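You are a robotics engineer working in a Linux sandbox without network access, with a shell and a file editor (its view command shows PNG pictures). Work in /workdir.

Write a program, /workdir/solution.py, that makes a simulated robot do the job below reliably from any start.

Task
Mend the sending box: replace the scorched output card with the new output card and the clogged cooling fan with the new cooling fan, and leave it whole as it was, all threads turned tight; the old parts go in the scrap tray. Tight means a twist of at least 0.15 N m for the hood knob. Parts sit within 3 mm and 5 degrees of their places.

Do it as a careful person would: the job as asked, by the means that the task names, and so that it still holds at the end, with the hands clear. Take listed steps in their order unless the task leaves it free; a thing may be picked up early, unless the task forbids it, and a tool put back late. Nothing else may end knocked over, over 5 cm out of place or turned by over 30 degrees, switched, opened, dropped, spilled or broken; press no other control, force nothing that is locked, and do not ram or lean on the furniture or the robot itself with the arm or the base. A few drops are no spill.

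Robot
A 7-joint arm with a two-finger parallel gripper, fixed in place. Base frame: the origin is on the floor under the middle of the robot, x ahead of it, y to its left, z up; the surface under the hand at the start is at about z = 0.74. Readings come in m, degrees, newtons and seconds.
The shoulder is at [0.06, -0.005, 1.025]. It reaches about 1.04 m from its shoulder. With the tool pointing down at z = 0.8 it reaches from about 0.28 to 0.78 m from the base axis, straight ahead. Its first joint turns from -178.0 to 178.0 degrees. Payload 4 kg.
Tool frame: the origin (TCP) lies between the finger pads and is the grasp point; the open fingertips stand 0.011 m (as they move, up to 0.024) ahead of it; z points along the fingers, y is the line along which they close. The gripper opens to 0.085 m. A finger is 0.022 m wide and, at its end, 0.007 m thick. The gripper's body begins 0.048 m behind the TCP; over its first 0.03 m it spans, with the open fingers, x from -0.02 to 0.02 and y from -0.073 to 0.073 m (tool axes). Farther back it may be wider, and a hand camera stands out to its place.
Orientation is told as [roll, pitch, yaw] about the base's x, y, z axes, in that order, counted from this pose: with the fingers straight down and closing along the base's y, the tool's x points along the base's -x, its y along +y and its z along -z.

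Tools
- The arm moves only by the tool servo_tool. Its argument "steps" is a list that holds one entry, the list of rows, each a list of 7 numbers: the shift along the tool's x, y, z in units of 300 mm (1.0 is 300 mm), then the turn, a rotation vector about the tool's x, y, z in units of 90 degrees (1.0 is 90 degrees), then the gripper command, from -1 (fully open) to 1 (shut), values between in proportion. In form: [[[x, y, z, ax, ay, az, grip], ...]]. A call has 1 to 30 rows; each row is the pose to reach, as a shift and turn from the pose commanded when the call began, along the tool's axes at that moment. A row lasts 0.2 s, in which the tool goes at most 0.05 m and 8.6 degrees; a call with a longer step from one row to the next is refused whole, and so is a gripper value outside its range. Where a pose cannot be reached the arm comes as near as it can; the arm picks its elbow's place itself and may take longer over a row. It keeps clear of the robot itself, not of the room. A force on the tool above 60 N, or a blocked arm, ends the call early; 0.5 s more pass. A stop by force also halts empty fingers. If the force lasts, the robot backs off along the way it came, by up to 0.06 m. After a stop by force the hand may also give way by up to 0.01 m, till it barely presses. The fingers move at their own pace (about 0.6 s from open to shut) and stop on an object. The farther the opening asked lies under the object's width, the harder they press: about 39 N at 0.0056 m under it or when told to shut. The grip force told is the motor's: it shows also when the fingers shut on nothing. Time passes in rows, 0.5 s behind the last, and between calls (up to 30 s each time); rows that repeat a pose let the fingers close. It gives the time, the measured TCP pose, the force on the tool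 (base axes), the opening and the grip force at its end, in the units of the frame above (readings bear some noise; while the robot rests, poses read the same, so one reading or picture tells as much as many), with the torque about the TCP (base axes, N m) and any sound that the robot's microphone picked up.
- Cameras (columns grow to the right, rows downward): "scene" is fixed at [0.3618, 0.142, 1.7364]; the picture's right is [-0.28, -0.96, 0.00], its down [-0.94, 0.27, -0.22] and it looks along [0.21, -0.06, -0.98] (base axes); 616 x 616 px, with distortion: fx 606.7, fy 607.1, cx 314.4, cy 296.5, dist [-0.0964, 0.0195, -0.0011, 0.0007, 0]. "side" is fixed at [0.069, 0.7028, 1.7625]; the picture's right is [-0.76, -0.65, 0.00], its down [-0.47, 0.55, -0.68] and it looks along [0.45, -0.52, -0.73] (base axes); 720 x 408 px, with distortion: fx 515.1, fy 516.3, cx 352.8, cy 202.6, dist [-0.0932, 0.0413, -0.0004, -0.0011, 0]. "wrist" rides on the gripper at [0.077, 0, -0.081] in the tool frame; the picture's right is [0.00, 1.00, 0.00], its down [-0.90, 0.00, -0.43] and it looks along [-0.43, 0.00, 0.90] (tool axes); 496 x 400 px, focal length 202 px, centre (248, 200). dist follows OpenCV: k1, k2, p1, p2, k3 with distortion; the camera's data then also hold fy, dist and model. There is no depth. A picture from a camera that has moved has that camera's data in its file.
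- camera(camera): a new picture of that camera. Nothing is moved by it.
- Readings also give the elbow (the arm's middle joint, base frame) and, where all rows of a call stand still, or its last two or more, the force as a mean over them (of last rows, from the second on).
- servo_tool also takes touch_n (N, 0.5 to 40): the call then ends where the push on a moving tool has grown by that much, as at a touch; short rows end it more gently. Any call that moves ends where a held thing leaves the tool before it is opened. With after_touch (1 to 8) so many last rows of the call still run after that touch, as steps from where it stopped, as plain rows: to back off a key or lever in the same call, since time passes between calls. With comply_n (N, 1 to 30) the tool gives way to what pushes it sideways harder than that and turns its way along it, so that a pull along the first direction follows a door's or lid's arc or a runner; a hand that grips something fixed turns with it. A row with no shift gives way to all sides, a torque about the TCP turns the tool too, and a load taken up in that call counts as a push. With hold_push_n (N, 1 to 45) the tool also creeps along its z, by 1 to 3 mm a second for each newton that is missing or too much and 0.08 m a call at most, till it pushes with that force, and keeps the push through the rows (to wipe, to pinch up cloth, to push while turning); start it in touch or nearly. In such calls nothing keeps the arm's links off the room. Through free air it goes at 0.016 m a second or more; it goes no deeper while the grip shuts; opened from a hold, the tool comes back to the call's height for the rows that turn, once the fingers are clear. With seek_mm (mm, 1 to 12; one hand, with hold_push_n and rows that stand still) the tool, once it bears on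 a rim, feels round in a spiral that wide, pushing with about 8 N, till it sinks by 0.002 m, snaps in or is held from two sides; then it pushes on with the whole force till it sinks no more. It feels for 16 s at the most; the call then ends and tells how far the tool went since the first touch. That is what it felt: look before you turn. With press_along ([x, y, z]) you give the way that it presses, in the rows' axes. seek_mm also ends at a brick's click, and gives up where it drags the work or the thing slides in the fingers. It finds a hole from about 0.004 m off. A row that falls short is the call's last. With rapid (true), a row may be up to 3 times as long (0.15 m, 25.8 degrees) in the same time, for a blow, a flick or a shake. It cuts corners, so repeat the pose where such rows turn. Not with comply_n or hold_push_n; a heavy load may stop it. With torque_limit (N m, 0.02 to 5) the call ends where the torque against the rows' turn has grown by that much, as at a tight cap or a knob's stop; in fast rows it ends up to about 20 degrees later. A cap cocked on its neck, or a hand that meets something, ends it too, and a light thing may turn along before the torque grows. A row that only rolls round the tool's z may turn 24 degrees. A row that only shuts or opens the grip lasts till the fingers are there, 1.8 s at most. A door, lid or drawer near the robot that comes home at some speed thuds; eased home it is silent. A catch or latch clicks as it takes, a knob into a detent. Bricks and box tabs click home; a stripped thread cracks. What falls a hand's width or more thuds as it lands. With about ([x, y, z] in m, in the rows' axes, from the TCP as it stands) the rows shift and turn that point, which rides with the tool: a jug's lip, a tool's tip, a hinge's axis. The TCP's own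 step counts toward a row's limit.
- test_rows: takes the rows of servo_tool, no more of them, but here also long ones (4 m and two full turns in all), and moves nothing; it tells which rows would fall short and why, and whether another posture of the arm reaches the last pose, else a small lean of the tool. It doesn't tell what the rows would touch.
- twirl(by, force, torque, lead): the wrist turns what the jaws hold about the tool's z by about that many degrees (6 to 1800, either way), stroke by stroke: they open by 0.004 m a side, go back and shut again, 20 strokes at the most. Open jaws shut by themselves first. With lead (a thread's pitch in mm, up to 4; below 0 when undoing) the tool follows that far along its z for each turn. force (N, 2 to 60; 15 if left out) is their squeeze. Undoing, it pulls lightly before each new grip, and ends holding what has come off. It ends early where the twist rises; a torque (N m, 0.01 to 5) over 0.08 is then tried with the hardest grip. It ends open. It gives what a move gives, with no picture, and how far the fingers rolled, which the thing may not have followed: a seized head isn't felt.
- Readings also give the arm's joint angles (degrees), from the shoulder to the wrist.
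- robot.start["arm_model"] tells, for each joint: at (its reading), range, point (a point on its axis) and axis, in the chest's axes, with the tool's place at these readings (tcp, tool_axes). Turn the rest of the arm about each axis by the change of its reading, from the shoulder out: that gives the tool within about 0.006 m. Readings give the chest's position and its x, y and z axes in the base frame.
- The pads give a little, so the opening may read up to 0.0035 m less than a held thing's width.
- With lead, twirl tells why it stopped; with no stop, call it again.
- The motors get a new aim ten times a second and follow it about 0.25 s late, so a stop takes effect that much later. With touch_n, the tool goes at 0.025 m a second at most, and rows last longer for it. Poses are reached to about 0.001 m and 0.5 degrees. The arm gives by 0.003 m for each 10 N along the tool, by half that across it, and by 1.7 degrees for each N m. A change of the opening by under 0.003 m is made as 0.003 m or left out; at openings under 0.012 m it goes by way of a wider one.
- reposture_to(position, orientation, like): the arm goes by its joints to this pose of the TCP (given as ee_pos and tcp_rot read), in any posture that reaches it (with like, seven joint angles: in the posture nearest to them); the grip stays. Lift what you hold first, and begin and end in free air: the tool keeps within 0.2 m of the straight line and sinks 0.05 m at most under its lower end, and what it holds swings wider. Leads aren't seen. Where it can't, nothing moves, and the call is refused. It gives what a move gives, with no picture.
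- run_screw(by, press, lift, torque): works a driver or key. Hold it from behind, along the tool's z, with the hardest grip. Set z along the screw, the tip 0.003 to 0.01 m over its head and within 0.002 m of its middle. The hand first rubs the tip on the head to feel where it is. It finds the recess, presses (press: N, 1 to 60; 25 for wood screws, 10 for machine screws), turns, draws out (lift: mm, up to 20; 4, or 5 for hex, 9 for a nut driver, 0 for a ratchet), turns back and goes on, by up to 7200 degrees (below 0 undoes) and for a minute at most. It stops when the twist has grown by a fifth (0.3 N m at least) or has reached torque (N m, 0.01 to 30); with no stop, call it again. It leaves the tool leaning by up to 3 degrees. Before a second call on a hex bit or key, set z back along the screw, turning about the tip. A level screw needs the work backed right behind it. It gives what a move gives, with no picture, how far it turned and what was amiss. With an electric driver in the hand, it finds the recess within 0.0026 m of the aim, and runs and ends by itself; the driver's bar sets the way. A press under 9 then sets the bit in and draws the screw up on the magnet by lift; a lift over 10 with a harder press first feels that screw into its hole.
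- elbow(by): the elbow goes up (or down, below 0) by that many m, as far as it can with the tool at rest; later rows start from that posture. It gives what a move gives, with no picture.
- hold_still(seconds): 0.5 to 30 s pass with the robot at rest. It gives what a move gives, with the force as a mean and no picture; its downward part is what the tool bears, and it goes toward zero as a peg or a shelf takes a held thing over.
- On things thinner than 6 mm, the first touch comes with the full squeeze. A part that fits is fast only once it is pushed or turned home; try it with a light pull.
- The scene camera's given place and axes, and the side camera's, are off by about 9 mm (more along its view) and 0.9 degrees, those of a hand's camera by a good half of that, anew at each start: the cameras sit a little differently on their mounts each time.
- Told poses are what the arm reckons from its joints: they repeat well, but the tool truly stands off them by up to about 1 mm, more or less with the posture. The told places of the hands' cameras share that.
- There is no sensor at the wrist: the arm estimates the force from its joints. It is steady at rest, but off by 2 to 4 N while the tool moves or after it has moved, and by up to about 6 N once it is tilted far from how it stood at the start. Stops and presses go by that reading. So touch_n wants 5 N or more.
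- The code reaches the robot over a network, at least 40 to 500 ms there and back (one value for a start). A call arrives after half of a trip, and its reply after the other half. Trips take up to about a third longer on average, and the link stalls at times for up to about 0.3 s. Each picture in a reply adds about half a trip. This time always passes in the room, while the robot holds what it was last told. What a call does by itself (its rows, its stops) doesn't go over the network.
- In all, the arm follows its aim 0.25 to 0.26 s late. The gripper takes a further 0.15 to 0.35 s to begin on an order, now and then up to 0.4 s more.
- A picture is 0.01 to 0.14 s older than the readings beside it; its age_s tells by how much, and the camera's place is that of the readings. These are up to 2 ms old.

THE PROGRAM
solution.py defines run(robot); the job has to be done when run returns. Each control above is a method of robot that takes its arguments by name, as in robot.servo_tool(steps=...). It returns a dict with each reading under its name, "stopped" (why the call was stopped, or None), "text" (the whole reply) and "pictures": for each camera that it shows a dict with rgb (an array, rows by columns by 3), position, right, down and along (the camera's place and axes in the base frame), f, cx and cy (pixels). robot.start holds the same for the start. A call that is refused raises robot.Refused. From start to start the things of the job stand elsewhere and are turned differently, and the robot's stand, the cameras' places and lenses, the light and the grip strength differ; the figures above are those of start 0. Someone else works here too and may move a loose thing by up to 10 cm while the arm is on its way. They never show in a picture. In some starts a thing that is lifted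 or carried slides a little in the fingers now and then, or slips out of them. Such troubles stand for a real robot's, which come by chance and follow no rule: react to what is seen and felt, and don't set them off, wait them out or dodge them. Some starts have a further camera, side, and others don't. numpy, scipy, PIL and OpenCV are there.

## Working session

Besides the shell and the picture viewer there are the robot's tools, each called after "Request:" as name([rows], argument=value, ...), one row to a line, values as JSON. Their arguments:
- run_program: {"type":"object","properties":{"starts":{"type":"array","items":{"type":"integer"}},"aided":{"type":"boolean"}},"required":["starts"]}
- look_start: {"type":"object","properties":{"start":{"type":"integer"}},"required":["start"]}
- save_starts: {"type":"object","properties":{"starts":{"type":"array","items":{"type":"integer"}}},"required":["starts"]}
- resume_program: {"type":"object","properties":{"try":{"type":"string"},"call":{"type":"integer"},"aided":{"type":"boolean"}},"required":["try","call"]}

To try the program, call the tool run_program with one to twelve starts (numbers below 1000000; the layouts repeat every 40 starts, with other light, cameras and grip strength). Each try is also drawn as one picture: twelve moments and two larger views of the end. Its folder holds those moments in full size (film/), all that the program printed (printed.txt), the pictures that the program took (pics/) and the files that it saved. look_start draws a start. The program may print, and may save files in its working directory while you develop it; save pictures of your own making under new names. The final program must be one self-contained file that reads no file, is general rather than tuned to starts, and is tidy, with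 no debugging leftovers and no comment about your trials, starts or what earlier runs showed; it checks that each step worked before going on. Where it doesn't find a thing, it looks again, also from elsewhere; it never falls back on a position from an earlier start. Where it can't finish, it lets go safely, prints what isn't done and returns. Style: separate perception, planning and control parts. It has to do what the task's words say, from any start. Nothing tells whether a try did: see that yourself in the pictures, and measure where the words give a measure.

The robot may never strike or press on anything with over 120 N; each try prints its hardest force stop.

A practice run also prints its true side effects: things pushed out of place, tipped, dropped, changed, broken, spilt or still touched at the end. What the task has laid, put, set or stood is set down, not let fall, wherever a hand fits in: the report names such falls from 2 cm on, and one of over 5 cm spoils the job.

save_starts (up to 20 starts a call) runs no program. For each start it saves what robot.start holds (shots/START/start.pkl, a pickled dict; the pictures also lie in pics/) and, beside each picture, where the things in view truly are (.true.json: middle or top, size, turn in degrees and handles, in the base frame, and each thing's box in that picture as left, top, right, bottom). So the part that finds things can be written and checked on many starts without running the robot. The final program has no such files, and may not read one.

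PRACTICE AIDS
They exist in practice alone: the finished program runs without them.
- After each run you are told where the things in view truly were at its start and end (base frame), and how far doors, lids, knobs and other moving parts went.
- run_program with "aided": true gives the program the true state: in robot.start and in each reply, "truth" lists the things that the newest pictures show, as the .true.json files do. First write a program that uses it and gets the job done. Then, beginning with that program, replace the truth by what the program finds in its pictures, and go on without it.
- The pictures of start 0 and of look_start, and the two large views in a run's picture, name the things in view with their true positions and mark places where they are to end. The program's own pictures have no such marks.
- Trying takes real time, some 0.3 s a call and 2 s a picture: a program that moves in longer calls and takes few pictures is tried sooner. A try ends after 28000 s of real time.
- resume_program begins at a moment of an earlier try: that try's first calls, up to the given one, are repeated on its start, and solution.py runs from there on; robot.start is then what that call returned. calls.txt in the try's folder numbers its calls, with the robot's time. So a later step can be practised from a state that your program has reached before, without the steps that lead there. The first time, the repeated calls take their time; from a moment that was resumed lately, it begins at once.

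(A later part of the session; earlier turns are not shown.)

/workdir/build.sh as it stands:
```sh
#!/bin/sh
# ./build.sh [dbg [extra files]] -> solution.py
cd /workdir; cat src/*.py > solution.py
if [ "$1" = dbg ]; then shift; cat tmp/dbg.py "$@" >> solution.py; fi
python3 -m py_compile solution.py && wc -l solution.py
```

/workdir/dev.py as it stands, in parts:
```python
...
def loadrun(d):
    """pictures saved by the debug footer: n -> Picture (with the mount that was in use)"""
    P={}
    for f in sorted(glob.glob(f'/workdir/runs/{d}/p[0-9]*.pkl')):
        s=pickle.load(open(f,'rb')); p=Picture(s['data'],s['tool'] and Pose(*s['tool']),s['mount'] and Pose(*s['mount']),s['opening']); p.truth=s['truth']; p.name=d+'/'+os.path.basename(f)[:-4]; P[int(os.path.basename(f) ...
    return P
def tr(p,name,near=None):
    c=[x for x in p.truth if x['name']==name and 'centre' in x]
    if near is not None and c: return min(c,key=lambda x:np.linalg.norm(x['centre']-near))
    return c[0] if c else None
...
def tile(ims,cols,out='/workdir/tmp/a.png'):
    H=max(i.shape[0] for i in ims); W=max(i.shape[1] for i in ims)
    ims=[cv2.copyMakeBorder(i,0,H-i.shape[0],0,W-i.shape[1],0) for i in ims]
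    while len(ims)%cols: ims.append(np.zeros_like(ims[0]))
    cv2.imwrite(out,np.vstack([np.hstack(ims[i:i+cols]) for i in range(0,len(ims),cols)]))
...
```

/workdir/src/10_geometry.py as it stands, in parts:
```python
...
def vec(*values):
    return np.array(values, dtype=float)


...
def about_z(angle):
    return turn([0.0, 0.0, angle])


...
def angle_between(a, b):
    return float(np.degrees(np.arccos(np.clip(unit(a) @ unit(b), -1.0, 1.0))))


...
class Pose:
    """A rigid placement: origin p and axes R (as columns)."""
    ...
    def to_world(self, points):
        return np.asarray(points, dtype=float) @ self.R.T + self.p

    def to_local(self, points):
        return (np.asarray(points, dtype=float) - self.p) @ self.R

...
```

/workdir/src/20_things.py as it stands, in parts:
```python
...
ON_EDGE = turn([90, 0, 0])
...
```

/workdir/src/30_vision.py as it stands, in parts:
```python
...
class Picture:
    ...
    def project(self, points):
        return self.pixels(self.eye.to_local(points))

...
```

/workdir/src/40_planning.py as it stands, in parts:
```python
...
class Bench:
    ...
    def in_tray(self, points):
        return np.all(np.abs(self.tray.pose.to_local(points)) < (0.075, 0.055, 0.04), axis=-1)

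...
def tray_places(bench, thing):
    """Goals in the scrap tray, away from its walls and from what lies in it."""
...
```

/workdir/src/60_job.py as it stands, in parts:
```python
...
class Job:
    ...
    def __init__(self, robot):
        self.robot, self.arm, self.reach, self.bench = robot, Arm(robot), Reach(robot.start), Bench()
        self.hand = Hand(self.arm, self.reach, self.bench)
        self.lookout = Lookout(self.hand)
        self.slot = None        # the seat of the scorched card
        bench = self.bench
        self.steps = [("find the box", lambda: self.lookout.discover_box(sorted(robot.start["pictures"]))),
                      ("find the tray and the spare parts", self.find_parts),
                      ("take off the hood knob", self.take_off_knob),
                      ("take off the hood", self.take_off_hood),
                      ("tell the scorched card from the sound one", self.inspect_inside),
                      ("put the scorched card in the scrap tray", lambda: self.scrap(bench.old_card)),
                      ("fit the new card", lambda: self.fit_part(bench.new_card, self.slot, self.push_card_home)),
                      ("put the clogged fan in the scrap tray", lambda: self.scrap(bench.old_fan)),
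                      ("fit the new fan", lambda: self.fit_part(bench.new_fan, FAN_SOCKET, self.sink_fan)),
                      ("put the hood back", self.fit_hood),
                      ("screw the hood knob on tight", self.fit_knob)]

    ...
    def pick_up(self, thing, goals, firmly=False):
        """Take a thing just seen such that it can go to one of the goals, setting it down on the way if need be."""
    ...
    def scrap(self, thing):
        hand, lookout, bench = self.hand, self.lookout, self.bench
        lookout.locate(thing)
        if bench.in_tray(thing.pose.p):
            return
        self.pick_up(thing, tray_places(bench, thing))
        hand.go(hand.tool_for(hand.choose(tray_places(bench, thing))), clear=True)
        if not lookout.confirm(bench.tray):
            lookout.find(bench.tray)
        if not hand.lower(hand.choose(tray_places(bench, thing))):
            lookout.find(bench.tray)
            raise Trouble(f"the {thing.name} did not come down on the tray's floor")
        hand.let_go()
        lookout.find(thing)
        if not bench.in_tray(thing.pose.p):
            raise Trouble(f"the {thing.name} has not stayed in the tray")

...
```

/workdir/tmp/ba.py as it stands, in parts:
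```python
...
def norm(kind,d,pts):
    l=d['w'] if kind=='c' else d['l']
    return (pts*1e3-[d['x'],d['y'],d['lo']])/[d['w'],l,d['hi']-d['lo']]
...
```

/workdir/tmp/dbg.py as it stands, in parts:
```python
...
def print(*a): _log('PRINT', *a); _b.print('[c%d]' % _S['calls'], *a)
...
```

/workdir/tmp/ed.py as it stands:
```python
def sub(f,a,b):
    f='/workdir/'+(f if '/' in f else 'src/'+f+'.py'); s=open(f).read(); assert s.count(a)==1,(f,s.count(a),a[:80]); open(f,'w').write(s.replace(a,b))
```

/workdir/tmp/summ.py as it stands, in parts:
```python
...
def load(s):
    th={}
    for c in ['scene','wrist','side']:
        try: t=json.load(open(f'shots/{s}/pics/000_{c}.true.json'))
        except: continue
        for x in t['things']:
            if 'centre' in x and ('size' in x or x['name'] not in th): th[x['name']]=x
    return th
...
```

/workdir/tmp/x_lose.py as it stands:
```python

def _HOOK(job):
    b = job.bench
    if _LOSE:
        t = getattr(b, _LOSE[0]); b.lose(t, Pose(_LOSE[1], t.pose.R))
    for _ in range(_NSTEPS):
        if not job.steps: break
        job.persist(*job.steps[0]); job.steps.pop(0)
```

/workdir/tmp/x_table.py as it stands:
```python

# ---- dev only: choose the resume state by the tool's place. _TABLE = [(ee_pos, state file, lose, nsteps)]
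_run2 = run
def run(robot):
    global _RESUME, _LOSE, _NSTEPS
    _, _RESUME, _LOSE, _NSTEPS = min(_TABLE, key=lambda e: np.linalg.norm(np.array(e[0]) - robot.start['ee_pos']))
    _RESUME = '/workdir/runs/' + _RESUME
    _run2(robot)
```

```bash
cd /workdir && cat > tmp/e.py <<'E'
exec(open('/workdir/tmp/ed.py').read())
sub('60_job','''        if bench.in_tray(thing.pose.p):
            return
        self.pick_up(thing, tray_places(bench, thing))
''','''        if bench.in_tray(thing.pose.p):
            if thing in self.fallen_in_tray:
                return
            self.fallen_in_tray.add(thing)
        self.pick_up(thing, tray_places(bench, thing))
''')
sub('60_job','''        self.slot = None        # the seat of the scorched card
''','''        self.slot = None                # the seat of the scorched card
        self.fallen_in_tray = set()     # each of these gets one try at being taken up and set down properly
''')
E
python3 tmp/e.py; cat > tmp/t_ft.py <<'E'
from dev import *
for d in ['047_start128','047_start125','047_start126','047_start127','047_start129','039_start86','033_start63','027_start74','027_start72']:
    last=None; out=[]
    for f in sorted(glob.glob(f'/workdir/runs/{d}/p[0-9]*.pkl')):
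        s=pickle.load(open(f,'rb')); c=[x for x in (s['truth'] or []) if x['name']=='cooling fan' and 'centre' in x]
        if c:
            c=c[0]; k=(round(c['centre'][0],2),round(c['centre'][1],2),round(c['centre'][2],3),c['yaw'],c['tilt'])
            if k!=last: out.append((int(f[-7:-4]),*k)); last=k
    print(d); print('   ',*out,sep='\n    ')
print(c)
E
./py tmp/t_ft.py
```

```text
047_start128
   
    (1, 0.46, 0.09, 0.765, -29.0, 0)
    (87, 0.62, -0.03, 0.825, -90.0, 1)
    (88, 0.62, -0.03, 0.8, -90.0, 1)
    (89, 0.62, -0.03, 0.78, -90.0, 0)
047_start125
   
    (1, 0.62, 0.22, 0.765, -119.0, 0)
    (96, 0.64, 0.1, 0.765, -108.0, 0)
    (107, 0.68, -0.13, 0.825, -89.0, 0)
    (108, 0.68, -0.13, 0.799, -89.0, 0)
    (109, 0.68, -0.13, 0.78, -89.0, 0)
047_start126
   
    (1, 0.48, 0.2, 0.765, -8.0, 0)
    (62, 0.48, 0.16, 0.765, -8.0, 90)
    (73, 0.67, -0.03, 0.825, -89.0, 90)
    (74, 0.68, -0.03, 0.8, -89.0, 90)
    (75, 0.67, -0.03, 0.78, -89.0, 90)
    (90, 0.68, -0.03, 0.78, -89.0, 90)
047_start127
   
    (1, 0.54, 0.09, 0.765, -66.0, 0)
    (65, 0.54, 0.09, 0.765, -68.0, 0)
    (76, 0.68, -0.03, 0.825, -89.0, 0)
    (77, 0.68, -0.03, 0.8, -89.0, 0)
    (78, 0.68, -0.03, 0.78, -89.0, 0)
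047_start129
   
    (1, 0.71, 0.24, 0.765, 99.0, 0)
    (62, 0.71, 0.24, 0.765, 100.0, 0)
    (73, 0.62, -0.03, 0.824, 91.0, 0)
    (74, 0.62, -0.03, 0.799, 91.0, 0)
    (75, 0.62, -0.03, 0.78, 91.0, 0)
039_start86
   
    (1, 0.48, 0.2, 0.765, -8.0, 0)
    (76, 0.49, 0.2, 0.765, -9.0, 0)
    (87, 0.67, -0.03, 0.819, -89.0, 0)
    (88, 0.53, 0.06, 0.747, 93.0, 90)
    (99, 0.35, 0.07, 0.452, -168.0, 82)
033_start63
   
    (1, 0.54, 0.32, 0.765, -47.0, 0)
    (44, 0.67, 0.02, 0.825, 90.0, 0)
    (45, 0.53, 0.15, 0.807, 90.0, 1)
    (46, 0.68, 0.01, 0.809, 90.0, 14)
    (47, 0.68, -0.02, 0.756, -91.0, 110)
    (60, 0.54, 0.15, 0.765, 180.0, 180)
    (63, 0.68, 0.02, 0.825, -90.0, 180)
    (64, 0.53, 0.15, 0.807, -90.0, 180)
    (65, 0.68, 0.01, 0.8, -90.0, 167)
    (66, 0.68, 0.02, 0.78, -90.0, 180)
    (74, 0.68, 0.02, 0.825, -90.0, 180)
    (75, 0.53, 0.15, 0.807, -90.0, 180)
    (76, 0.68, 0.01, 0.805, -90.0, 165)
    (77, 0.68, 0.01, 0.789, -90.0, 165)
    (85, 0.68, 0.01, 0.787, -90.0, 168)
    (91, 0.67, 0.01, 0.787, -90.0, 168)
    (92, 0.67, 0.02, 0.78, -90.0, 180)
027_start74
   
    (1, 0.66, 0.27, 0.765, 65.0, 0)
    (41, 0.69, 0.24, 0.765, -5.0, 90)
    (48, 0.68, -0.08, 0.825, -88.0, 90)
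    (49, 0.67, -0.08, 0.8, -89.0, 90)
    (50, 0.68, -0.08, 0.78, -89.0, 90)
027_start72
   
    (1, 0.84, 0.28, 0.765, -143.0, 0)
    (52, 0.84, 0.27, 0.765, -144.0, 0)
    (59, 0.72, 0.02, 0.824, -90.0, 1)
    (60, 0.72, 0.02, 0.799, -89.0, 0)
    (61, 0.72, 0.02, 0.78, -89.0, 0)
{'name': 'cooling fan', 'centre': [0.725, 0.018, 0.78], 'size': [0.015, 0.05, 0.05], 'yaw': -89.0, 'tilt': 0, 'foot_top_z': [0.755, 0.805]}
```

```bash
cd /workdir && cat tmp/t_blade.py | head -50; cat src/30_vision.py | head -150
```

```text
from dev import *
import re
def ring(p,pose,radii=np.arange(.013,.0215,.002),n=112):
    a=np.arange(n)*2*np.pi/n
    pts=np.array([[ (r*np.sin(t),0,r*np.cos(t)) for t in a] for r in radii])
    px=p.project(pose.to_world(pts.reshape(-1,3))).reshape(len(radii),n,2).astype(np.float32)
    return a,cv2.remap(p.rgb.mean(axis=2),px,None,cv2.INTER_LINEAR)
def flats(run):
    out=[];pics=[]
    for l in open(f'/workdir/runs/{run}/log.txt'):
        if ' PIC ' in l and 'inspect' in l: pics.append(int(l.split()[2]))
        m=re.search(r'search NEW_FAN \[ *([-\d.]+) +([-\d.]+) +([-\d.]+) *\] y([-\d.]+) t90.0 score 0.[89]',l)
        if m and pics: last=(Pose(np.array([float(m[i]) for i in (1,2,3)])/1e3,about_z(float(m[4]))@ON_EDGE),list(pics))
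        elif m: last=None
        if 'plan_move new fan' in l or 'plan_move new' in l and pics:
            if 'last' in dir() and last: out.append(last)
            last=None; pics=[]
        if '===' in l: pics=[]
    return out
if __name__=='__main__':
  ims=[]
  for run in sys.argv[1:]:
    P=loadrun(run)
    for pose,ns in flats(run):
        print(run,pose.p,round(pose.yaw),tr(P[ns[-1]],'cooling fan'))
        for n in ns+[ns[-1]+1]:
            p=P[n]; a,v=ring(p,pose); v=np.log(v+.05).mean(axis=0); h=np.abs(np.fft.rfft(v))[1:13]/len(a); c=np.sum(v*np.exp(-7j*a))/len(a)
            print('  ',n,'view',round(angle_between(p.eye.p-pose.p,UP)),'d %.2f'%np.linalg.norm(p.eye.p-pose.p),'amp %.3f phase %.0f'%(abs(c),np.degrees(np.angle(c))),(h*100).round().astype(int))
# ======================================================================
# Perception: pictures
# ======================================================================

COLOUR_STEPS = {"dark": vec(-1, -1, -1) / 3, "black": vec(-1, -1, -1) / 3, "blue": vec(-1, 0, 1),
                "unblue": vec(1, 0, -1), "inky": vec(-0.6, -0.4, 0.6), "yellow": vec(0.5, 0.5, -1),
                "green": vec(-1, 1.5, -0.5), "red": vec(1, -0.5, -0.5)}
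LOOKALIKES = {"black": ("black", "unblue", "sooty"), "dim": ("black", "unblue", "sooty"),
              "inky": ("inky", "blue", "sooty", "black", "unblue"),
              "sooty": ("inky", "blue", "black", "unblue"), "blue": ("inky",), "yellow": ("yellow",), "red": ("red",)}


def lookalikes(solids, colour):
    """Those parts of the solids that could be taken for something of this colour."""
    return [([part for part in shape if part.colour in LOOKALIKES.get(colour, ())], pose) for shape, pose in solids]


def told_eye(data):
    """A camera's pose as its picture tells it."""
    return Pose(data["position"], Rotation.from_matrix(np.c_[data["right"], data["down"], data["along"]]).as_matrix())


class Picture:
    """A camera's picture, with colours scaled so that the bench reads as grey 1.

    For the hand camera, the tool's pose, the camera's place on it and the jaws' opening are given.
    """

    def __init__(self, data, tool=None, mount=None, opening=None):
        self.tool, self.opening = tool, opening
        self.eye = told_eye(data) if tool is None else tool @ mount
        self.focal = vec(data["f"], data.get("fy", data["f"]))
        self.centre = vec(data["cx"], data["cy"]) - 0.5
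        self.distortion = np.asarray(data.get("dist", np.zeros(5)), dtype=float)
        rgb = np.asarray(data["rgb"], dtype=np.float32)
        self.rgb = rgb / self._bench_grey(rgb)
        self.smooth = cv2.GaussianBlur(self.rgb, (0, 0), 0.7)
        self.size = np.array(rgb.shape[1::-1])

    @staticmethod
    def _bench_grey(rgb):
        pixels = rgb[::4, ::4].reshape(-1, 3) + 1
        level = pixels.mean(axis=1)
        pixels = pixels[level > 0.5 * np.percentile(level, 80)]
        tint = np.log(pixels / pixels.mean(axis=1, keepdims=True))
        usual, chosen = np.zeros(3), pixels
        for spread in (0.35, 0.2, 0.1):
            near = np.linalg.norm(tint - usual, axis=1) < spread
            if near.sum() > 50:
                usual, chosen = np.median(tint[near], axis=0), pixels[near]
        return np.median(chosen, axis=0).astype(np.float32)

    def likeness(self, colour):
        """How well each pixel fits a colour, from 0 to 1."""
        red, green, blue = np.moveaxis(self.smooth, 2, 0)
        level = (red + green + blue) / 3
        bluish, yellowish, reddish, greenish = (
            excess / (level + 0.1) for excess in (blue - red, green - blue, red - green, green - np.maximum(red, blue)))
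        recipes = {
            "blue": lambda: ramp(bluish, 0.2, 0.45),
            "unblue": lambda: ramp(bluish, 0.45, 0.2),
            "inky": lambda: ramp(greenish, 0.1, 0.0) * np.maximum(ramp(bluish, 0.2, 0.45),
                                                                  ramp(bluish, 0.06, 0.16) * ramp(level, 0.7, 0.5)),
            "yellow": lambda: ramp(yellowish, 0.25, 0.5) * ramp(greenish, 0.1, 0.0),
            "red": lambda: ramp(reddish, 0.3, 0.6),
            "green": lambda: ramp(greenish, 0.05, 0.15),
            "dark": lambda: ramp(level, 0.75, 0.4),
            "dim": lambda: ramp(level, 0.9, 0.7),
            "black": lambda: ramp(level, 0.7, 0.38) * ramp(np.max([bluish, reddish, 2 * greenish], axis=0), 0.45, 0.25),
            "sooty": lambda: (np.maximum(ramp(level, 0.75, 0.5), ramp(np.abs(bluish), 0.25, 0.45))
                              * ramp(reddish, 0.75, 0.55) * ramp(greenish, 0.1, 0.0) * ramp(yellowish, 0.55, 0.4)),
            "dusty": lambda: (ramp(yellowish, 0.025, 0.09) * ramp(yellowish, 0.45, 0.3)
                              * ramp(reddish, 0.25, 0.15) * ramp(greenish, 0.08, 0.02)),
            "level": lambda: np.log(level + 0.1)}
        return recipes[colour]()

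    def pixels(self, points):
        """Where points given in the camera's frame show."""
        flat = points[..., :2] / np.maximum(points[..., 2:], 1e-3)
        if self.distortion.any():
            k1, k2, p1, p2, k3 = self.distortion
            x, y = np.moveaxis(np.clip(flat, -1.2, 1.2), -1, 0)
            r2 = x * x + y * y
            radial = 1 + r2 * (k1 + r2 * (k2 + r2 * k3))
            flat = np.stack([x * radial + 2 * p1 * x * y + p2 * (r2 + 2 * x * x),
                             y * radial + p1 * (r2 + 2 * y * y) + 2 * p2 * x * y], axis=-1)
        return flat * self.focal + self.centre

    def project(self, points):
        return self.pixels(self.eye.to_local(points))

    def rays(self, pixels):
        flat = (pixels - self.centre) / self.focal
        if self.distortion.any():
            flat = cv2.undistortPoints(flat[:, None], np.eye(3), self.distortion)[:, 0]
        return np.c_[flat, np.ones(len(flat))] @ self.eye.R.T

    def shows(self, points, covers=()):
        """Which points are in the picture and behind neither the hand nor the covers."""
        local = self.eye.to_local(points)
        pixels = self.pixels(local)
        seen = (local[:, 2] > 0.02) & np.all((pixels >= 3) & (pixels <= self.size - 4), axis=1)
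        if self.tool is not None:
            covers = [*covers, (hand_shape(self.opening), self.tool)]
        for shape, pose in covers:
            eye, inside = pose.to_local(self.eye.p), pose.to_local(points)
            for part in shape:
                seen[seen] = ~part.hides(eye, inside[seen], 0.001)
        return seen

    def blanked(self, image, covers=()):
        """The image with NaN at its border and where the hand or the covers show."""
        columns, rows = np.meshgrid(*(np.arange(1.5, side, 4) for side in self.size))
        far = self.eye.p + 3.0 * self.rays(np.c_[columns.ravel(), rows.ravel()])
        seen = np.kron(self.shows(far, covers).reshape(rows.shape), np.ones((4, 4), dtype=bool))
        image = np.where(seen[:image.shape[0], :image.shape[1]], image, np.nan).astype(np.float32)
        image[[0, -1]] = image[:, [0, -1]] = np.nan
        return image

    def lookup(self, image, points):
        """The image's values where points of the room show."""
        pixels = np.clip(np.rint(self.project(points)), 0, self.size - 1).astype(int)
        return image[pixels[..., 1], pixels[..., 0]]


def mean_of_known(values, axis=0, prior=1e-9):
    """Mean that skips NaN; prior counts as so many further values of 0."""
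    return np.nansum(values, axis=axis) / (np.isfinite(values).sum(axis=axis) + prior)


# ======================================================================
# Perception: fitting a shape's outline to the edges in pictures
# ======================================================================

Fit = namedtuple("Fit", "x pose support count spread")


def outline_points(picture, shape, pose, covers=(), backdrops=()):
    """Visible points of a shape's outline: (points in its frame, pixels, inward normals, colours).

    Points in line with one of the backdrops, which are coloured like the shape, are left out.
    """
    eye = pose.to_local(picture.eye.p)
    found = []
    for part in (part for part in shape if part.colour):
        ends = picture.project(pose.to_world(part.points))[part.ends]
        lengths = np.linalg.norm(ends[:, 1] - ends[:, 0], axis=1)
        counts = np.clip(lengths / 3, 1 if len(part.ends) > 12 else 2, 150).astype(int)
        points, edge = part.along_edges(counts * part.rim(eye) * (lengths > 0.5))
        placed = pose.to_world(points)
```

```bash
cd /workdir && cat > tmp/v.py <<'E'
from dev import *
def rect(p,pose,y=0.0,n=200,half=0.03,gain=170):
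    u=np.linspace(-half,half,n); X,Z=np.meshgrid(u,-u)
    pts=np.stack([X,np.full_like(X,y),Z],-1)
    px=p.project(pose.to_world(pts.reshape(-1,3))).reshape(n,n,2).astype(np.float32)
    im=cv2.remap(p.rgb,px,None,cv2.INTER_CUBIC)
    im=np.clip((np.clip(im,0,None)**0.6)[:,:,::-1]*gain*1.3,0,255).astype(np.uint8)
    v=pose.to_local(p.eye.p)
    cv2.putText(im,'%s %.0f %.0f'%(p.name[-9:],angle_between(v*(1,np.sign(v[1]),1),vec(0,1,0)),np.linalg.norm(v)*1000),(2,12),0,0.4,(0,255,255),1)
    return im
if __name__=='__main__':
  ims=[]
  for d,rng in (('039_start86',range(88,99)),('047_start126',range(62,73)),('047_start125',range(96,107))):
    P=loadrun(d); k=0
    for n in rng:
        t=tr(P[n],'cooling fan')
        if not t: continue
        c=vec(*t['centre'])
        if c[2]<0.75: pose=Pose(c,about_z(t['yaw'])@ON_EDGE)
        else: pose=Pose(c,about_z(t['yaw']+90))
        v=pose.to_local(P[n].eye.p)
        if np.linalg.norm(v)<0.24 and k<6: ims.append(rect(P[n],pose,0.007*np.sign(v[1]))); k+=1
    ims+= [ims[0]*0]*(6-k)
  tile(ims,6)
E
./py tmp/v.py
```

```text
(no output)
```

View /workdir/tmp/a.png

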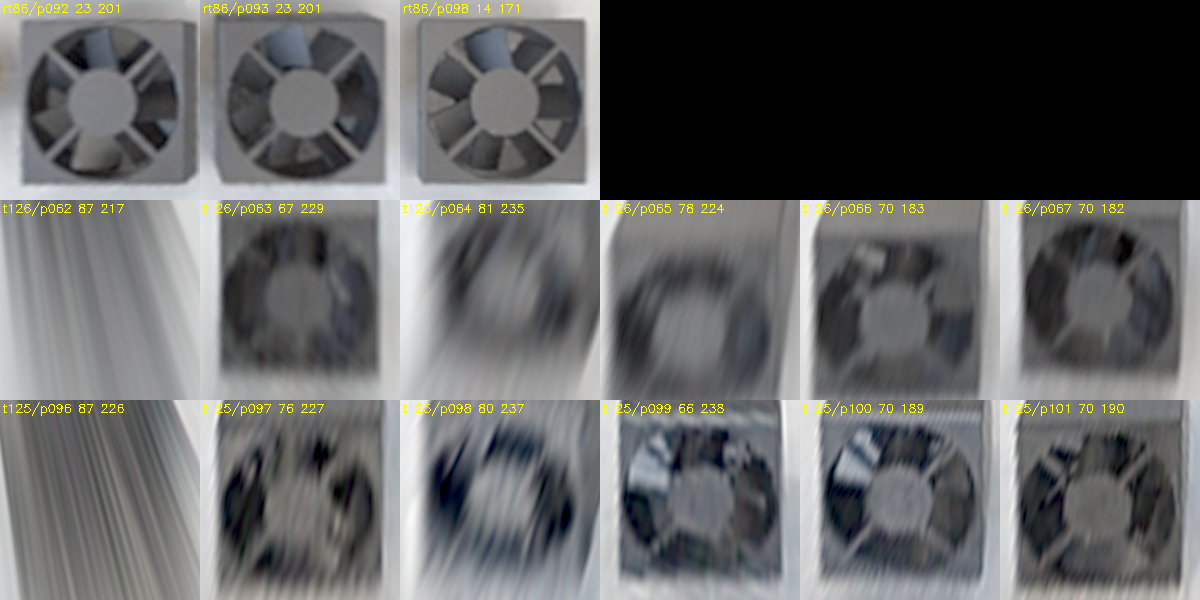

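```bash
cd /workdir; grep "=== done" runs/047_start133/log.txt; grep -E "^c36[0-4] " runs/047_start133/log.txt | cut -c1-140; grep -n "servo_tool\|camera" runs/047_start133/calls.txt | sed -n 359,366p
```

```text
=== done find the box c13
=== done find the tray and the spare parts c19
=== done take off the hood knob c35
=== done take off the hood c50
=== done tell the scorched card from the sound one c54
=== done put the scorched card in the scrap tray c109
=== done fit the new card c347
=== done put the clogged fan in the scrap tray c383
=== done fit the new fan c408
=== done put the hood back c434
=== done screw the hood knob on tight c464
c360 t1173 scrap>go>_drop_follow [0.717, -0.3541, 0.8805] [-0.1, 10.0, -180.0] F [0.7, 0.8, -0.7] w 0.0588 0.1 q 0.9 80.1 31.3 heard: thud
c361 t1175 scrap>go>_drop_follow [0.717, -0.3541, 0.8805] [-0.2, 10.0, -180.0] F [0.6, 0.8, -0.6] w 0.0 31.6 q 0.9 80.1 31.3 
c362 t1176 empty_hand>let_go>set_opening>_drop_follow [0.717, -0.3541, 0.8805] [-0.2, 10.0, -180.0] F [0.6, 0.8, -0.7] w 0.0659 0.1 q 0.9 80
c363 t1178 empty_hand>let_go>_drop_follow [0.7094, -0.3543, 0.925] [-0.2, 10.0, -180.0] F [0.3, 1.9, -0.3] w 0.0659 0.0 q 0.9 86.0 31.1 
c364 t1182 scrap>locate>find>look_from>go>_drop_follow [0.6763, -0.3313, 0.9096] [-0.1, -0.2, -83.1] F [0.4, 0.6, -0.2] w 0.0853 0.0 q -5.4 
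363:363 1178.3 s servo_tool
364:364 1182.4 s servo_tool
365:365 1182.5 s camera
366:366 1185.7 s servo_tool
367:367 1185.8 s camera
368:368 1189.2 s servo_tool
369:369 1189.2 s camera
370:370 1192.4 s servo_tool
```

```bash
cd /workdir && cat > tmp/r.py <<'E'
_TABLE=[((0.7094, -0.3543, 0.925),'047_start133/state_c347.pkl',('old_fan',(.72,-.354,.875)),1)]
E
./build.sh dbg tmp/r.py tmp/x_lose.py tmp/x_table.py
```

```text
2194 solution.py
```

Request:
resume_program(try="047_start133", call=363, aided=true)

```text
start 133: the program ran to its end; ended at 1276 s after 39 calls; force stops 0; side effects: none; picture: runs/048_start133/film.png
truly, at the start (base frame, m): cooling fan middle [0.515, -0.026, 0.765], turned 126.0 degrees; sending box hood middle [0.675, -0.12, 0.787], turned -90.0 degrees; output card middle [0.701, 0.065, 0.766], turned -100.0 degrees; hood knob middle [0.675, -0.12, 0.835], turned -90.0 degrees; scrap tray top [0.68, -0.355, 0.744], turned -90.0 degrees; spares holder middle [0.7, 0.065, 0.751], turned -100.0 degrees
truly, at the end (base frame, m): cooling fan middle [0.532, -0.214, 0.765], turned 90.0 degrees; sending box hood middle [0.507, -0.354, 0.78], turned -90.0 degrees; output card middle [0.701, -0.074, 0.779], turned -90.0 degrees; output card middle [0.648, -0.074, 0.779], turned -90.0 degrees; hood knob middle [0.545, -0.164, 0.748], turned 44.0 degrees; scorched output card middle [0.642, -0.358, 0.747], turned -1.0 degrees; clogged cooling fan middle [0.719, -0.354, 0.751], turned -157.0 degrees; scrap tray top [0.68, -0.355, 0.744], turned -90.0 degrees; scrap tray middle [0.68, -0.355, 0.755], turned -90.0 degrees; sending box middle [0.675, -0.12, 0.788], turned -90.0 degrees; module puller middle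 [0.81, -0.14, 0.772], turned 180.0 degrees; cloth middle [0.662, -0.62, 0.762], its own corners [[0.556, -0.574, 0.745], [0.606, -0.644, 0.741], [0.706, -0.707, 0.741], [0.667, -0.561, 0.742]], 23% lying open; sending box leaflet middle [0.999, -0.184, 0.873], turned -89.0 degrees
[c38] The box is mended.
```

```bash
cd /workdir && ./build.sh && cp solution.py good2.py && python3 - <<'E'
import ast,re,collections
src=open('/workdir/solution.py').read(); tree=ast.parse(src)
words=collections.Counter(re.findall(r'[A-Za-z_]\w*',src))
names=[n.name for n in ast.walk(tree) if isinstance(n,(ast.FunctionDef,ast.ClassDef))]
names+=[t.id for n in tree.body if isinstance(n,ast.Assign) for t in ast.walk(n) if isinstance(t,ast.Name) and isinstance(t.ctx,ast.Store)]
print('used once:',[n for n in set(names) if words[n]<2])
print('longest line',max(map(len,src.splitlines())))
E
grep -nE "open\(|pickle|truth|imwrite|_log|TODO|trial|layout|\bdebug" solution.py; grep -n "print(" solution.py
```

```text
2070 solution.py
used once: ['__matmul__', 'run']
longest line 126
1358:            print(f"The arm keeps its posture: {reason}")
1767:                print(f"{name}: {trouble}")
1982:            print(f"The {thing.name} did not go in.")
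2064:        print(f"Giving up: {reason}. Not done: " + "; ".join(name for name, _ in job.steps) + ".")
2066:        print("The box is mended.")
2070:        print(f"Giving up: {reason}.")
```

Request:
run_program(starts=[134,135,136,137,138,139,140,141,142,143,144,145])

```text
start 134: the program ran to its end; ended at 887 s after 217 calls; force stops 0; side effects: none; picture: runs/049_start134/film.png
truly, at the start (base frame, m): cooling fan middle [0.805, 0.214, 0.765], turned 24.0 degrees; sending box hood middle [0.725, 0.03, 0.787], turned -90.0 degrees; output card middle [0.69, 0.223, 0.766], turned -69.0 degrees; hood knob middle [0.725, 0.03, 0.835], turned -90.0 degrees; scrap tray top [0.73, -0.205, 0.744], turned -90.0 degrees; sending box middle [0.725, 0.03, 0.788], turned -90.0 degrees; scrap tray middle [0.73, -0.205, 0.755], turned -90.0 degrees
truly, at the end (base frame, m): cooling fan middle [0.725, -0.031, 0.78], turned 90.0 degrees; sending box hood middle [0.726, 0.031, 0.787], turned -90.0 degrees; output card middle [0.699, 0.077, 0.778], turned -91.0 degrees; hood knob middle [0.725, 0.031, 0.835], turned -118.0 degrees; scorched output card middle [0.768, -0.206, 0.747], turned 178.0 degrees; clogged cooling fan middle [0.692, -0.205, 0.769], turned 0.0 degrees; scrap tray top [0.73, -0.205, 0.744], turned -90.0 degrees; sending box middle [0.725, 0.031, 0.788], turned -90.0 degrees; module puller middle [0.86, 0.01, 0.772], turned 180.0 degrees; spares holder middle [0.69, 0.224, 0.751], turned -69.0 degrees; scrap tray middle [0.73, -0.205, 0.755], turned -90.0 degrees; sending box leaflet middle [1.049, 0.02, 0.873], turned -85.0 degrees
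The box is mended.

start 135: the program ran to its end; ended at 848 s after 216 calls; force stops 0; side effects: none; picture: runs/049_start135/film.png
truly, at the start (base frame, m): cooling fan middle [0.602, 0.055, 0.765], turned 95.0 degrees; sending box hood middle [0.675, -0.07, 0.787], turned -90.0 degrees; output card middle [0.732, 0.148, 0.766], turned -80.0 degrees; hood knob middle [0.675, -0.07, 0.835], turned -90.0 degrees; scrap tray top [0.68, -0.305, 0.744], turned -90.0 degrees
truly, at the end (base frame, m): cooling fan middle [0.675, -0.132, 0.78], turned 91.0 degrees; sending box hood middle [0.675, -0.07, 0.787], turned -89.0 degrees; output card middle [0.648, -0.024, 0.779], turned -89.0 degrees; hood knob middle [0.674, -0.07, 0.835], turned -95.0 degrees; scorched output card middle [0.718, -0.304, 0.747], turned 0.0 degrees; clogged cooling fan middle [0.642, -0.305, 0.769], turned 0.0 degrees; scrap tray top [0.68, -0.305, 0.744], turned -90.0 degrees; sending box middle [0.674, -0.07, 0.788], turned -89.0 degrees; module puller middle [0.81, -0.09, 0.772], turned 180.0 degrees; sending box leaflet middle [0.958, -0.136, 0.873], turned -87.0 degrees; spares holder middle [0.732, 0.148, 0.751], turned -80.0 degrees; scrap tray middle [0.68, -0.305, 0.755], turned -90.0 degrees
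The box is mended.

start 136: the program ran to its end; ended at 893 s after 207 calls; force stops 0; side effects: none; picture: runs/049_start136/film.png
truly, at the start (base frame, m): cooling fan middle [0.802, 0.112, 0.765], turned -145.0 degrees; sending box hood middle [0.675, -0.07, 0.787], turned -90.0 degrees; output card middle [0.694, 0.182, 0.766], turned -103.0 degrees; hood knob middle [0.675, -0.07, 0.835], turned -90.0 degrees; scrap tray top [0.68, -0.305, 0.744], turned -90.0 degrees
truly, at the end (base frame, m): cooling fan middle [0.675, -0.132, 0.78], turned -90.0 degrees; sending box hood middle [0.675, -0.07, 0.787], turned -90.0 degrees; output card middle [0.648, -0.024, 0.778], turned -89.0 degrees; hood knob middle [0.675, -0.07, 0.835], turned -108.0 degrees; scorched output card middle [0.718, -0.306, 0.747], turned 0.0 degrees; clogged cooling fan middle [0.642, -0.306, 0.769], turned 0.0 degrees; scrap tray top [0.68, -0.305, 0.744], turned -90.0 degrees; sending box middle [0.675, -0.07, 0.788], turned -90.0 degrees; module puller middle [0.81, -0.09, 0.772], turned 180.0 degrees; scrap tray middle [0.68, -0.305, 0.755], turned -90.0 degrees; spares holder middle [0.694, 0.182, 0.751], turned -103.0 degrees; sending box leaflet middle [0.996, -0.025, 0.873], turned -83.0 degrees
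The box is mended.

start 137: the program ran to its end; ended at 884 s after 219 calls; force stops 0; side effects: none; picture: runs/049_start137/film.png
truly, at the start (base frame, m): cooling fan middle [0.635, 0.167, 0.765], turned 79.0 degrees; sending box hood middle [0.725, 0.03, 0.787], turned -90.0 degrees; output card middle [0.824, 0.198, 0.766], turned -80.0 degrees; hood knob middle [0.725, 0.03, 0.835], turned -90.0 degrees; scrap tray top [0.73, -0.205, 0.744], turned -90.0 degrees; sending box middle [0.725, 0.03, 0.788], turned -90.0 degrees; scrap tray middle [0.73, -0.205, 0.755], turned -90.0 degrees
truly, at the end (base frame, m): cooling fan middle [0.725, -0.032, 0.78], turned 90.0 degrees; sending box hood middle [0.725, 0.03, 0.787], turned -90.0 degrees; output card middle [0.698, 0.076, 0.778], turned -89.0 degrees; hood knob middle [0.724, 0.03, 0.835], turned -109.0 degrees; scorched output card middle [0.768, -0.206, 0.747], turned 179.0 degrees; clogged cooling fan middle [0.692, -0.205, 0.769], turned 0.0 degrees; scrap tray top [0.73, -0.205, 0.744], turned -90.0 degrees; sending box middle [0.724, 0.03, 0.788], turned -89.0 degrees; module puller middle [0.86, 0.01, 0.772], turned 180.0 degrees; spares holder middle [0.824, 0.198, 0.751], turned -80.0 degrees; scrap tray middle [0.73, -0.205, 0.755], turned -90.0 degrees; sending box leaflet middle [1.023, 0.081, 0.873], turned -90.0 degrees
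The box is mended.

start 138: the program ran to its end; ended at 884 s after 215 calls; force stops 0; side effects: none; picture: runs/049_start138/film.png
truly, at the start (base frame, m): cooling fan middle [0.651, 0.247, 0.765], turned 102.0 degrees; sending box hood middle [0.625, -0.07, 0.787], turned -90.0 degrees; output card middle [0.583, 0.114, 0.766], turned -93.0 degrees; hood knob middle [0.625, -0.07, 0.835], turned -90.0 degrees; scrap tray top [0.63, -0.305, 0.744], turned -90.0 degrees; spares holder middle [0.583, 0.114, 0.751], turned -93.0 degrees
truly, at the end (base frame, m): cooling fan middle [0.624, -0.132, 0.78], turned 91.0 degrees; sending box hood middle [0.625, -0.07, 0.787], turned -90.0 degrees; output card middle [0.598, -0.024, 0.779], turned -90.0 degrees; hood knob middle [0.624, -0.07, 0.835], turned 86.0 degrees; scorched output card middle [0.668, -0.306, 0.747], turned 1.0 degrees; clogged cooling fan middle [0.592, -0.305, 0.769], turned 0.0 degrees; scrap tray top [0.63, -0.305, 0.744], turned -90.0 degrees; sending box middle [0.624, -0.07, 0.788], turned -90.0 degrees; module puller middle [0.76, -0.09, 0.772], turned 180.0 degrees; spares holder middle [0.583, 0.114, 0.751], turned -93.0 degrees; sending box leaflet middle [0.896, -0.209, 0.873], turned -91.0 degrees; scrap tray middle [0.63, -0.305, 0.755], turned -90.0 degrees
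The box is mended.

start 139: the program ran to its end; ended at 845 s after 213 calls; force stops 0; side effects: none; picture: runs/049_start139/film.png
truly, at the start (base frame, m): cooling fan middle [0.497, 0.105, 0.765], turned -85.0 degrees; sending box hood middle [0.575, -0.12, 0.787], turned -90.0 degrees; output card middle [0.671, 0.084, 0.766], turned -91.0 degrees; hood knob middle [0.575, -0.12, 0.835], turned -90.0 degrees; scrap tray top [0.58, -0.355, 0.744], turned -90.0 degrees; spares holder middle [0.671, 0.084, 0.751], turned -91.0 degrees; sending box middle [0.575, -0.12, 0.788], turned -90.0 degrees
truly, at the end (base frame, m): cooling fan middle [0.575, -0.182, 0.78], turned -90.0 degrees; sending box hood middle [0.575, -0.12, 0.787], turned -90.0 degrees; output card middle [0.548, -0.074, 0.779], turned -90.0 degrees; hood knob middle [0.575, -0.12, 0.835], turned 102.0 degrees; scorched output card middle [0.618, -0.355, 0.747], turned 0.0 degrees; clogged cooling fan middle [0.542, -0.355, 0.769], turned 0.0 degrees; scrap tray top [0.58, -0.355, 0.744], turned -90.0 degrees; sending box middle [0.575, -0.12, 0.788], turned -90.0 degrees; module puller middle [0.71, -0.14, 0.772], turned 180.0 degrees; spares holder middle [0.671, 0.084, 0.751], turned -92.0 degrees; scrap tray middle [0.58, -0.355, 0.755], turned -90.0 degrees; sending box leaflet middle [0.899, -0.142, 0.873], turned -85.0 degrees
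The new fan did not go in.
The box is mended.

start 140: the program ran to its end; ended at 802 s after 207 calls; force stops 0; side effects: none; picture: runs/049_start140/film.png
truly, at the start (base frame, m): cooling fan middle [0.711, 0.168, 0.765], turned 97.0 degrees; sending box hood middle [0.575, -0.02, 0.787], turned -90.0 degrees; output card middle [0.594, 0.17, 0.766], turned -68.0 degrees; hood knob middle [0.575, -0.02, 0.835], turned -90.0 degrees; scrap tray top [0.58, -0.255, 0.744], turned -90.0 degrees; scrap tray middle [0.58, -0.255, 0.755], turned -90.0 degrees
truly, at the end (base frame, m): cooling fan middle [0.575, -0.081, 0.78], turned 89.0 degrees; sending box hood middle [0.576, -0.019, 0.787], turned -90.0 degrees; output card middle [0.55, 0.027, 0.779], turned -91.0 degrees; hood knob middle [0.575, -0.019, 0.835], turned 71.0 degrees; scorched output card middle [0.614, -0.255, 0.747], turned 179.0 degrees; clogged cooling fan middle [0.538, -0.255, 0.769], turned 0.0 degrees; scrap tray top [0.58, -0.255, 0.744], turned -90.0 degrees; sending box middle [0.575, -0.019, 0.788], turned -90.0 degrees; module puller middle [0.71, -0.04, 0.772], turned 180.0 degrees; spares holder middle [0.593, 0.17, 0.751], turned -69.0 degrees; sending box leaflet middle [0.859, 0.062, 0.873], turned -88.0 degrees; scrap tray middle [0.58, -0.255, 0.755], turned -90.0 degrees
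The box is mended.

start 141: the program ran to its end; ended at 815 s after 218 calls; force stops 0; side effects: none; picture: runs/049_start141/film.png
truly, at the start (base frame, m): cooling fan middle [0.47, 0.189, 0.765], turned 39.0 degrees; sending box hood middle [0.625, 0.03, 0.787], turned -90.0 degrees; output card middle [0.718, 0.236, 0.766], turned -119.0 degrees; hood knob middle [0.625, 0.03, 0.835], turned -90.0 degrees; scrap tray top [0.63, -0.205, 0.744], turned -90.0 degrees; spares holder middle [0.717, 0.236, 0.751], turned -119.0 degrees; sending box middle [0.625, 0.03, 0.788], turned -90.0 degrees
truly, at the end (base frame, m): cooling fan middle [0.625, -0.032, 0.78], turned 90.0 degrees; sending box hood middle [0.625, 0.03, 0.787], turned -90.0 degrees; output card middle [0.599, 0.076, 0.778], turned -90.0 degrees; hood knob middle [0.625, 0.03, 0.835], turned 43.0 degrees; scorched output card middle [0.669, -0.204, 0.747], turned -180.0 degrees; clogged cooling fan middle [0.593, -0.205, 0.769], turned 0.0 degrees; scrap tray top [0.63, -0.205, 0.744], turned -90.0 degrees; sending box middle [0.625, 0.03, 0.788], turned -90.0 degrees; module puller middle [0.76, 0.01, 0.772], turned 180.0 degrees; spares holder middle [0.718, 0.236, 0.751], turned -119.0 degrees; scrap tray middle [0.63, -0.205, 0.755], turned -90.0 degrees; sending box leaflet middle [0.949, 0.092, 0.873], turned -84.0 degrees
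The box is mended.

start 142: the program ran to its end; ended at 907 s after 217 calls; force stops 0; side effects: none; picture: runs/049_start142/film.png
truly, at the start (base frame, m): cooling fan middle [0.537, 0.105, 0.765], turned 100.0 degrees; sending box hood middle [0.675, 0.08, 0.787], turned -90.0 degrees; output card middle [0.756, 0.29, 0.766], turned -61.0 degrees; hood knob middle [0.675, 0.08, 0.835], turned -90.0 degrees; scrap tray top [0.68, -0.155, 0.744], turned -90.0 degrees; sending box middle [0.675, 0.08, 0.788], turned -90.0 degrees; scrap tray middle [0.68, -0.155, 0.755], turned -90.0 degrees
truly, at the end (base frame, m): cooling fan middle [0.674, 0.017, 0.78], turned 90.0 degrees; sending box hood middle [0.674, 0.08, 0.787], turned -90.0 degrees; output card middle [0.648, 0.126, 0.779], turned -90.0 degrees; hood knob middle [0.674, 0.079, 0.835], turned -172.0 degrees; scorched output card middle [0.717, -0.156, 0.747], turned -180.0 degrees; clogged cooling fan middle [0.642, -0.154, 0.769], turned 180.0 degrees; scrap tray top [0.68, -0.155, 0.744], turned -90.0 degrees; sending box middle [0.674, 0.079, 0.788], turned -90.0 degrees; module puller middle [0.81, 0.06, 0.772], turned 180.0 degrees; spares holder middle [0.755, 0.29, 0.751], turned -61.0 degrees; scrap tray middle [0.68, -0.155, 0.755], turned -90.0 degrees; sending box leaflet middle [0.986, 0.092, 0.873], turned -98.0 degrees
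The box is mended.

start 143: the program ran to its end; ended at 940 s after 241 calls; force stops 0; side effects: none; picture: runs/049_start143/film.png
truly, at the start (base frame, m): cooling fan middle [0.539, 0.315, 0.765], turned -47.0 degrees; sending box hood middle [0.675, 0.08, 0.787], turned -90.0 degrees; output card middle [0.748, 0.34, 0.766], turned -124.0 degrees; hood knob middle [0.675, 0.08, 0.835], turned -90.0 degrees; scrap tray top [0.68, -0.155, 0.744], turned -90.0 degrees; scrap tray middle [0.68, -0.155, 0.755], turned -90.0 degrees; cloth middle [0.662, -0.421, 0.762], its own corners [[0.555, -0.374, 0.745], [0.605, -0.445, 0.741], [0.706, -0.507, 0.741], [0.667, -0.361, 0.742]], 23% lying open
truly, at the end (base frame, m): cooling fan middle [0.673, 0.018, 0.78], turned -90.0 degrees; sending box hood middle [0.674, 0.08, 0.787], turned -90.0 degrees; output card middle [0.647, 0.126, 0.778], turned -90.0 degrees; hood knob middle [0.673, 0.08, 0.835], turned -136.0 degrees; scorched output card middle [0.717, -0.155, 0.747], turned 180.0 degrees; clogged cooling fan middle [0.642, -0.156, 0.769], turned 180.0 degrees; scrap tray top [0.68, -0.155, 0.744], turned -90.0 degrees; sending box middle [0.673, 0.08, 0.788], turned -90.0 degrees; module puller middle [0.81, 0.06, 0.772], turned 180.0 degrees; scrap tray middle [0.68, -0.155, 0.755], turned -90.0 degrees; spares holder middle [0.748, 0.339, 0.751], turned -123.0 degrees; sending box leaflet middle [1.011, 0.113, 0.873], turned -88.0 degrees
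fit the new fan: the held thing slipped out of the fingers
The box is mended.

start 144: the program ran to its end; ended at 849 s after 210 calls; force stops 0; side effects: none; picture: runs/049_start144/film.png
truly, at the start (base frame, m): cooling fan middle [0.405, 0.157, 0.765], turned 145.0 degrees; sending box hood middle [0.575, 0.03, 0.787], turned -90.0 degrees; output card middle [0.69, 0.237, 0.766], turned -89.0 degrees; hood knob middle [0.575, 0.03, 0.835], turned -90.0 degrees; scrap tray top [0.58, -0.205, 0.744], turned -90.0 degrees; spares holder middle [0.689, 0.237, 0.751], turned -89.0 degrees
truly, at the end (base frame, m): cooling fan middle [0.575, -0.032, 0.78], turned 90.0 degrees; sending box hood middle [0.575, 0.03, 0.787], turned -89.0 degrees; output card middle [0.548, 0.076, 0.779], turned -89.0 degrees; hood knob middle [0.574, 0.03, 0.835], turned 72.0 degrees; scorched output card middle [0.618, -0.203, 0.747], turned -178.0 degrees; clogged cooling fan middle [0.543, -0.205, 0.769], turned 0.0 degrees; scrap tray top [0.58, -0.205, 0.744], turned -90.0 degrees; sending box middle [0.574, 0.03, 0.788], turned -89.0 degrees; module puller middle [0.71, 0.01, 0.772], turned 180.0 degrees; sending box leaflet middle [0.855, 0.027, 0.873], turned -86.0 degrees; spares holder middle [0.69, 0.237, 0.751], turned -89.0 degrees; scrap tray middle [0.58, -0.205, 0.755], turned -90.0 degrees
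The box is mended.

start 145: the program ran to its end; ended at 889 s after 209 calls; force stops 0; side effects: none; picture: runs/049_start145/film.png
truly, at the start (base frame, m): cooling fan middle [0.733, 0.126, 0.765], turned -114.0 degrees; sending box hood middle [0.725, -0.02, 0.787], turned -90.0 degrees; output card middle [0.667, 0.207, 0.766], turned -83.0 degrees; hood knob middle [0.725, -0.02, 0.835], turned -90.0 degrees; scrap tray top [0.73, -0.255, 0.744], turned -90.0 degrees
truly, at the end (base frame, m): cooling fan middle [0.725, -0.082, 0.78], turned -90.0 degrees; sending box hood middle [0.725, -0.021, 0.787], turned -90.0 degrees; output card middle [0.698, 0.026, 0.779], turned -89.0 degrees; hood knob middle [0.725, -0.02, 0.835], turned -102.0 degrees; scorched output card middle [0.769, -0.258, 0.747], turned 180.0 degrees; clogged cooling fan middle [0.693, -0.255, 0.769], turned 0.0 degrees; scrap tray top [0.73, -0.255, 0.744], turned -90.0 degrees; sending box middle [0.725, -0.02, 0.788], turned -90.0 degrees; module puller middle [0.86, -0.04, 0.772], turned 180.0 degrees; spares holder middle [0.667, 0.207, 0.751], turned -83.0 degrees; scrap tray middle [0.73, -0.255, 0.755], turned -90.0 degrees; sending box leaflet middle [1.03, 0.007, 0.873], turned -81.0 degrees
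The box is mended.
```

```bash
cd /workdir && cmp solution.py good2.py && echo same; sed -n 125,215p runs/049_start143/calls.txt | awk '{printf "%s:%s:%s ", $1,$2,substr($4,1,3)}'
```

```text
same
125:478.2:cam 126:482.4:ser 127:482.6:cam 128:488.3:ser 129:491.8:ser 130:491.9:cam 131:496.3:ser 132:496.5:cam 133:499.8:ser 134:500.0:cam 135:501.4:ser 136:503.7:ser 137:504.8:ser 138:507.0:ser 139:509.9:ser 140:511.1:ser 141:512.8:ser 142:514.9:ser 143:517.1:ser 144:517.3:cam 145:520.7:ser 146:520.9:cam 147:524.4:ser 148:524.6:cam 149:528.0:ser 150:528.2:cam 151:540.6:ser 152:540.8:cam 153:545.2:ser 154:545.4:cam 155:549.4:ser 156:549.6:cam 157:553.0:ser 158:553.2:cam 159:556.8:ser 160:556.9:cam 161:560.3:ser 162:560.5:cam 163:582.2:ser 164:584.9:ser 165:585.1:cam 166:586.6:ser 167:588.9:ser 168:590.0:ser 169:592.1:ser 170:595.0:ser 171:601.0:ser 172:601.1:cam 173:603.2:ser 174:603.3:cam 175:604.6:ser 176:606.2:ser 177:624.3:ser 178:626.2:ser 179:628.2:ser 180:629.7:ser 181:632.2:ser 182:632.4:cam 183:636.1:ser 184:636.3:cam 185:637.9:ser 186:638.1:cam 187:641.9:ser 188:642.0:cam 189:644.9:ser 190:645.1:cam 191:649.5:ser 192:649.6:cam 193:654.3:ser 194:654.5:cam 195:656.0:ser 196:658.3:ser 197:659.3:ser 198:661.0:ser 199:663.9:ser 200:670.0:ser 201:671.9:ser 202:672.1:cam 203:673.6:ser 204:680.3:ser 205:681.8:ser 206:683.9:ser 207:685.9:ser 208:686.1:cam 209:689.9:ser 210:690.0:cam 211:692.8:ser 212:693.0:cam 213:697.3:ser 214:697.5:cam 215:703.4:ser 
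```

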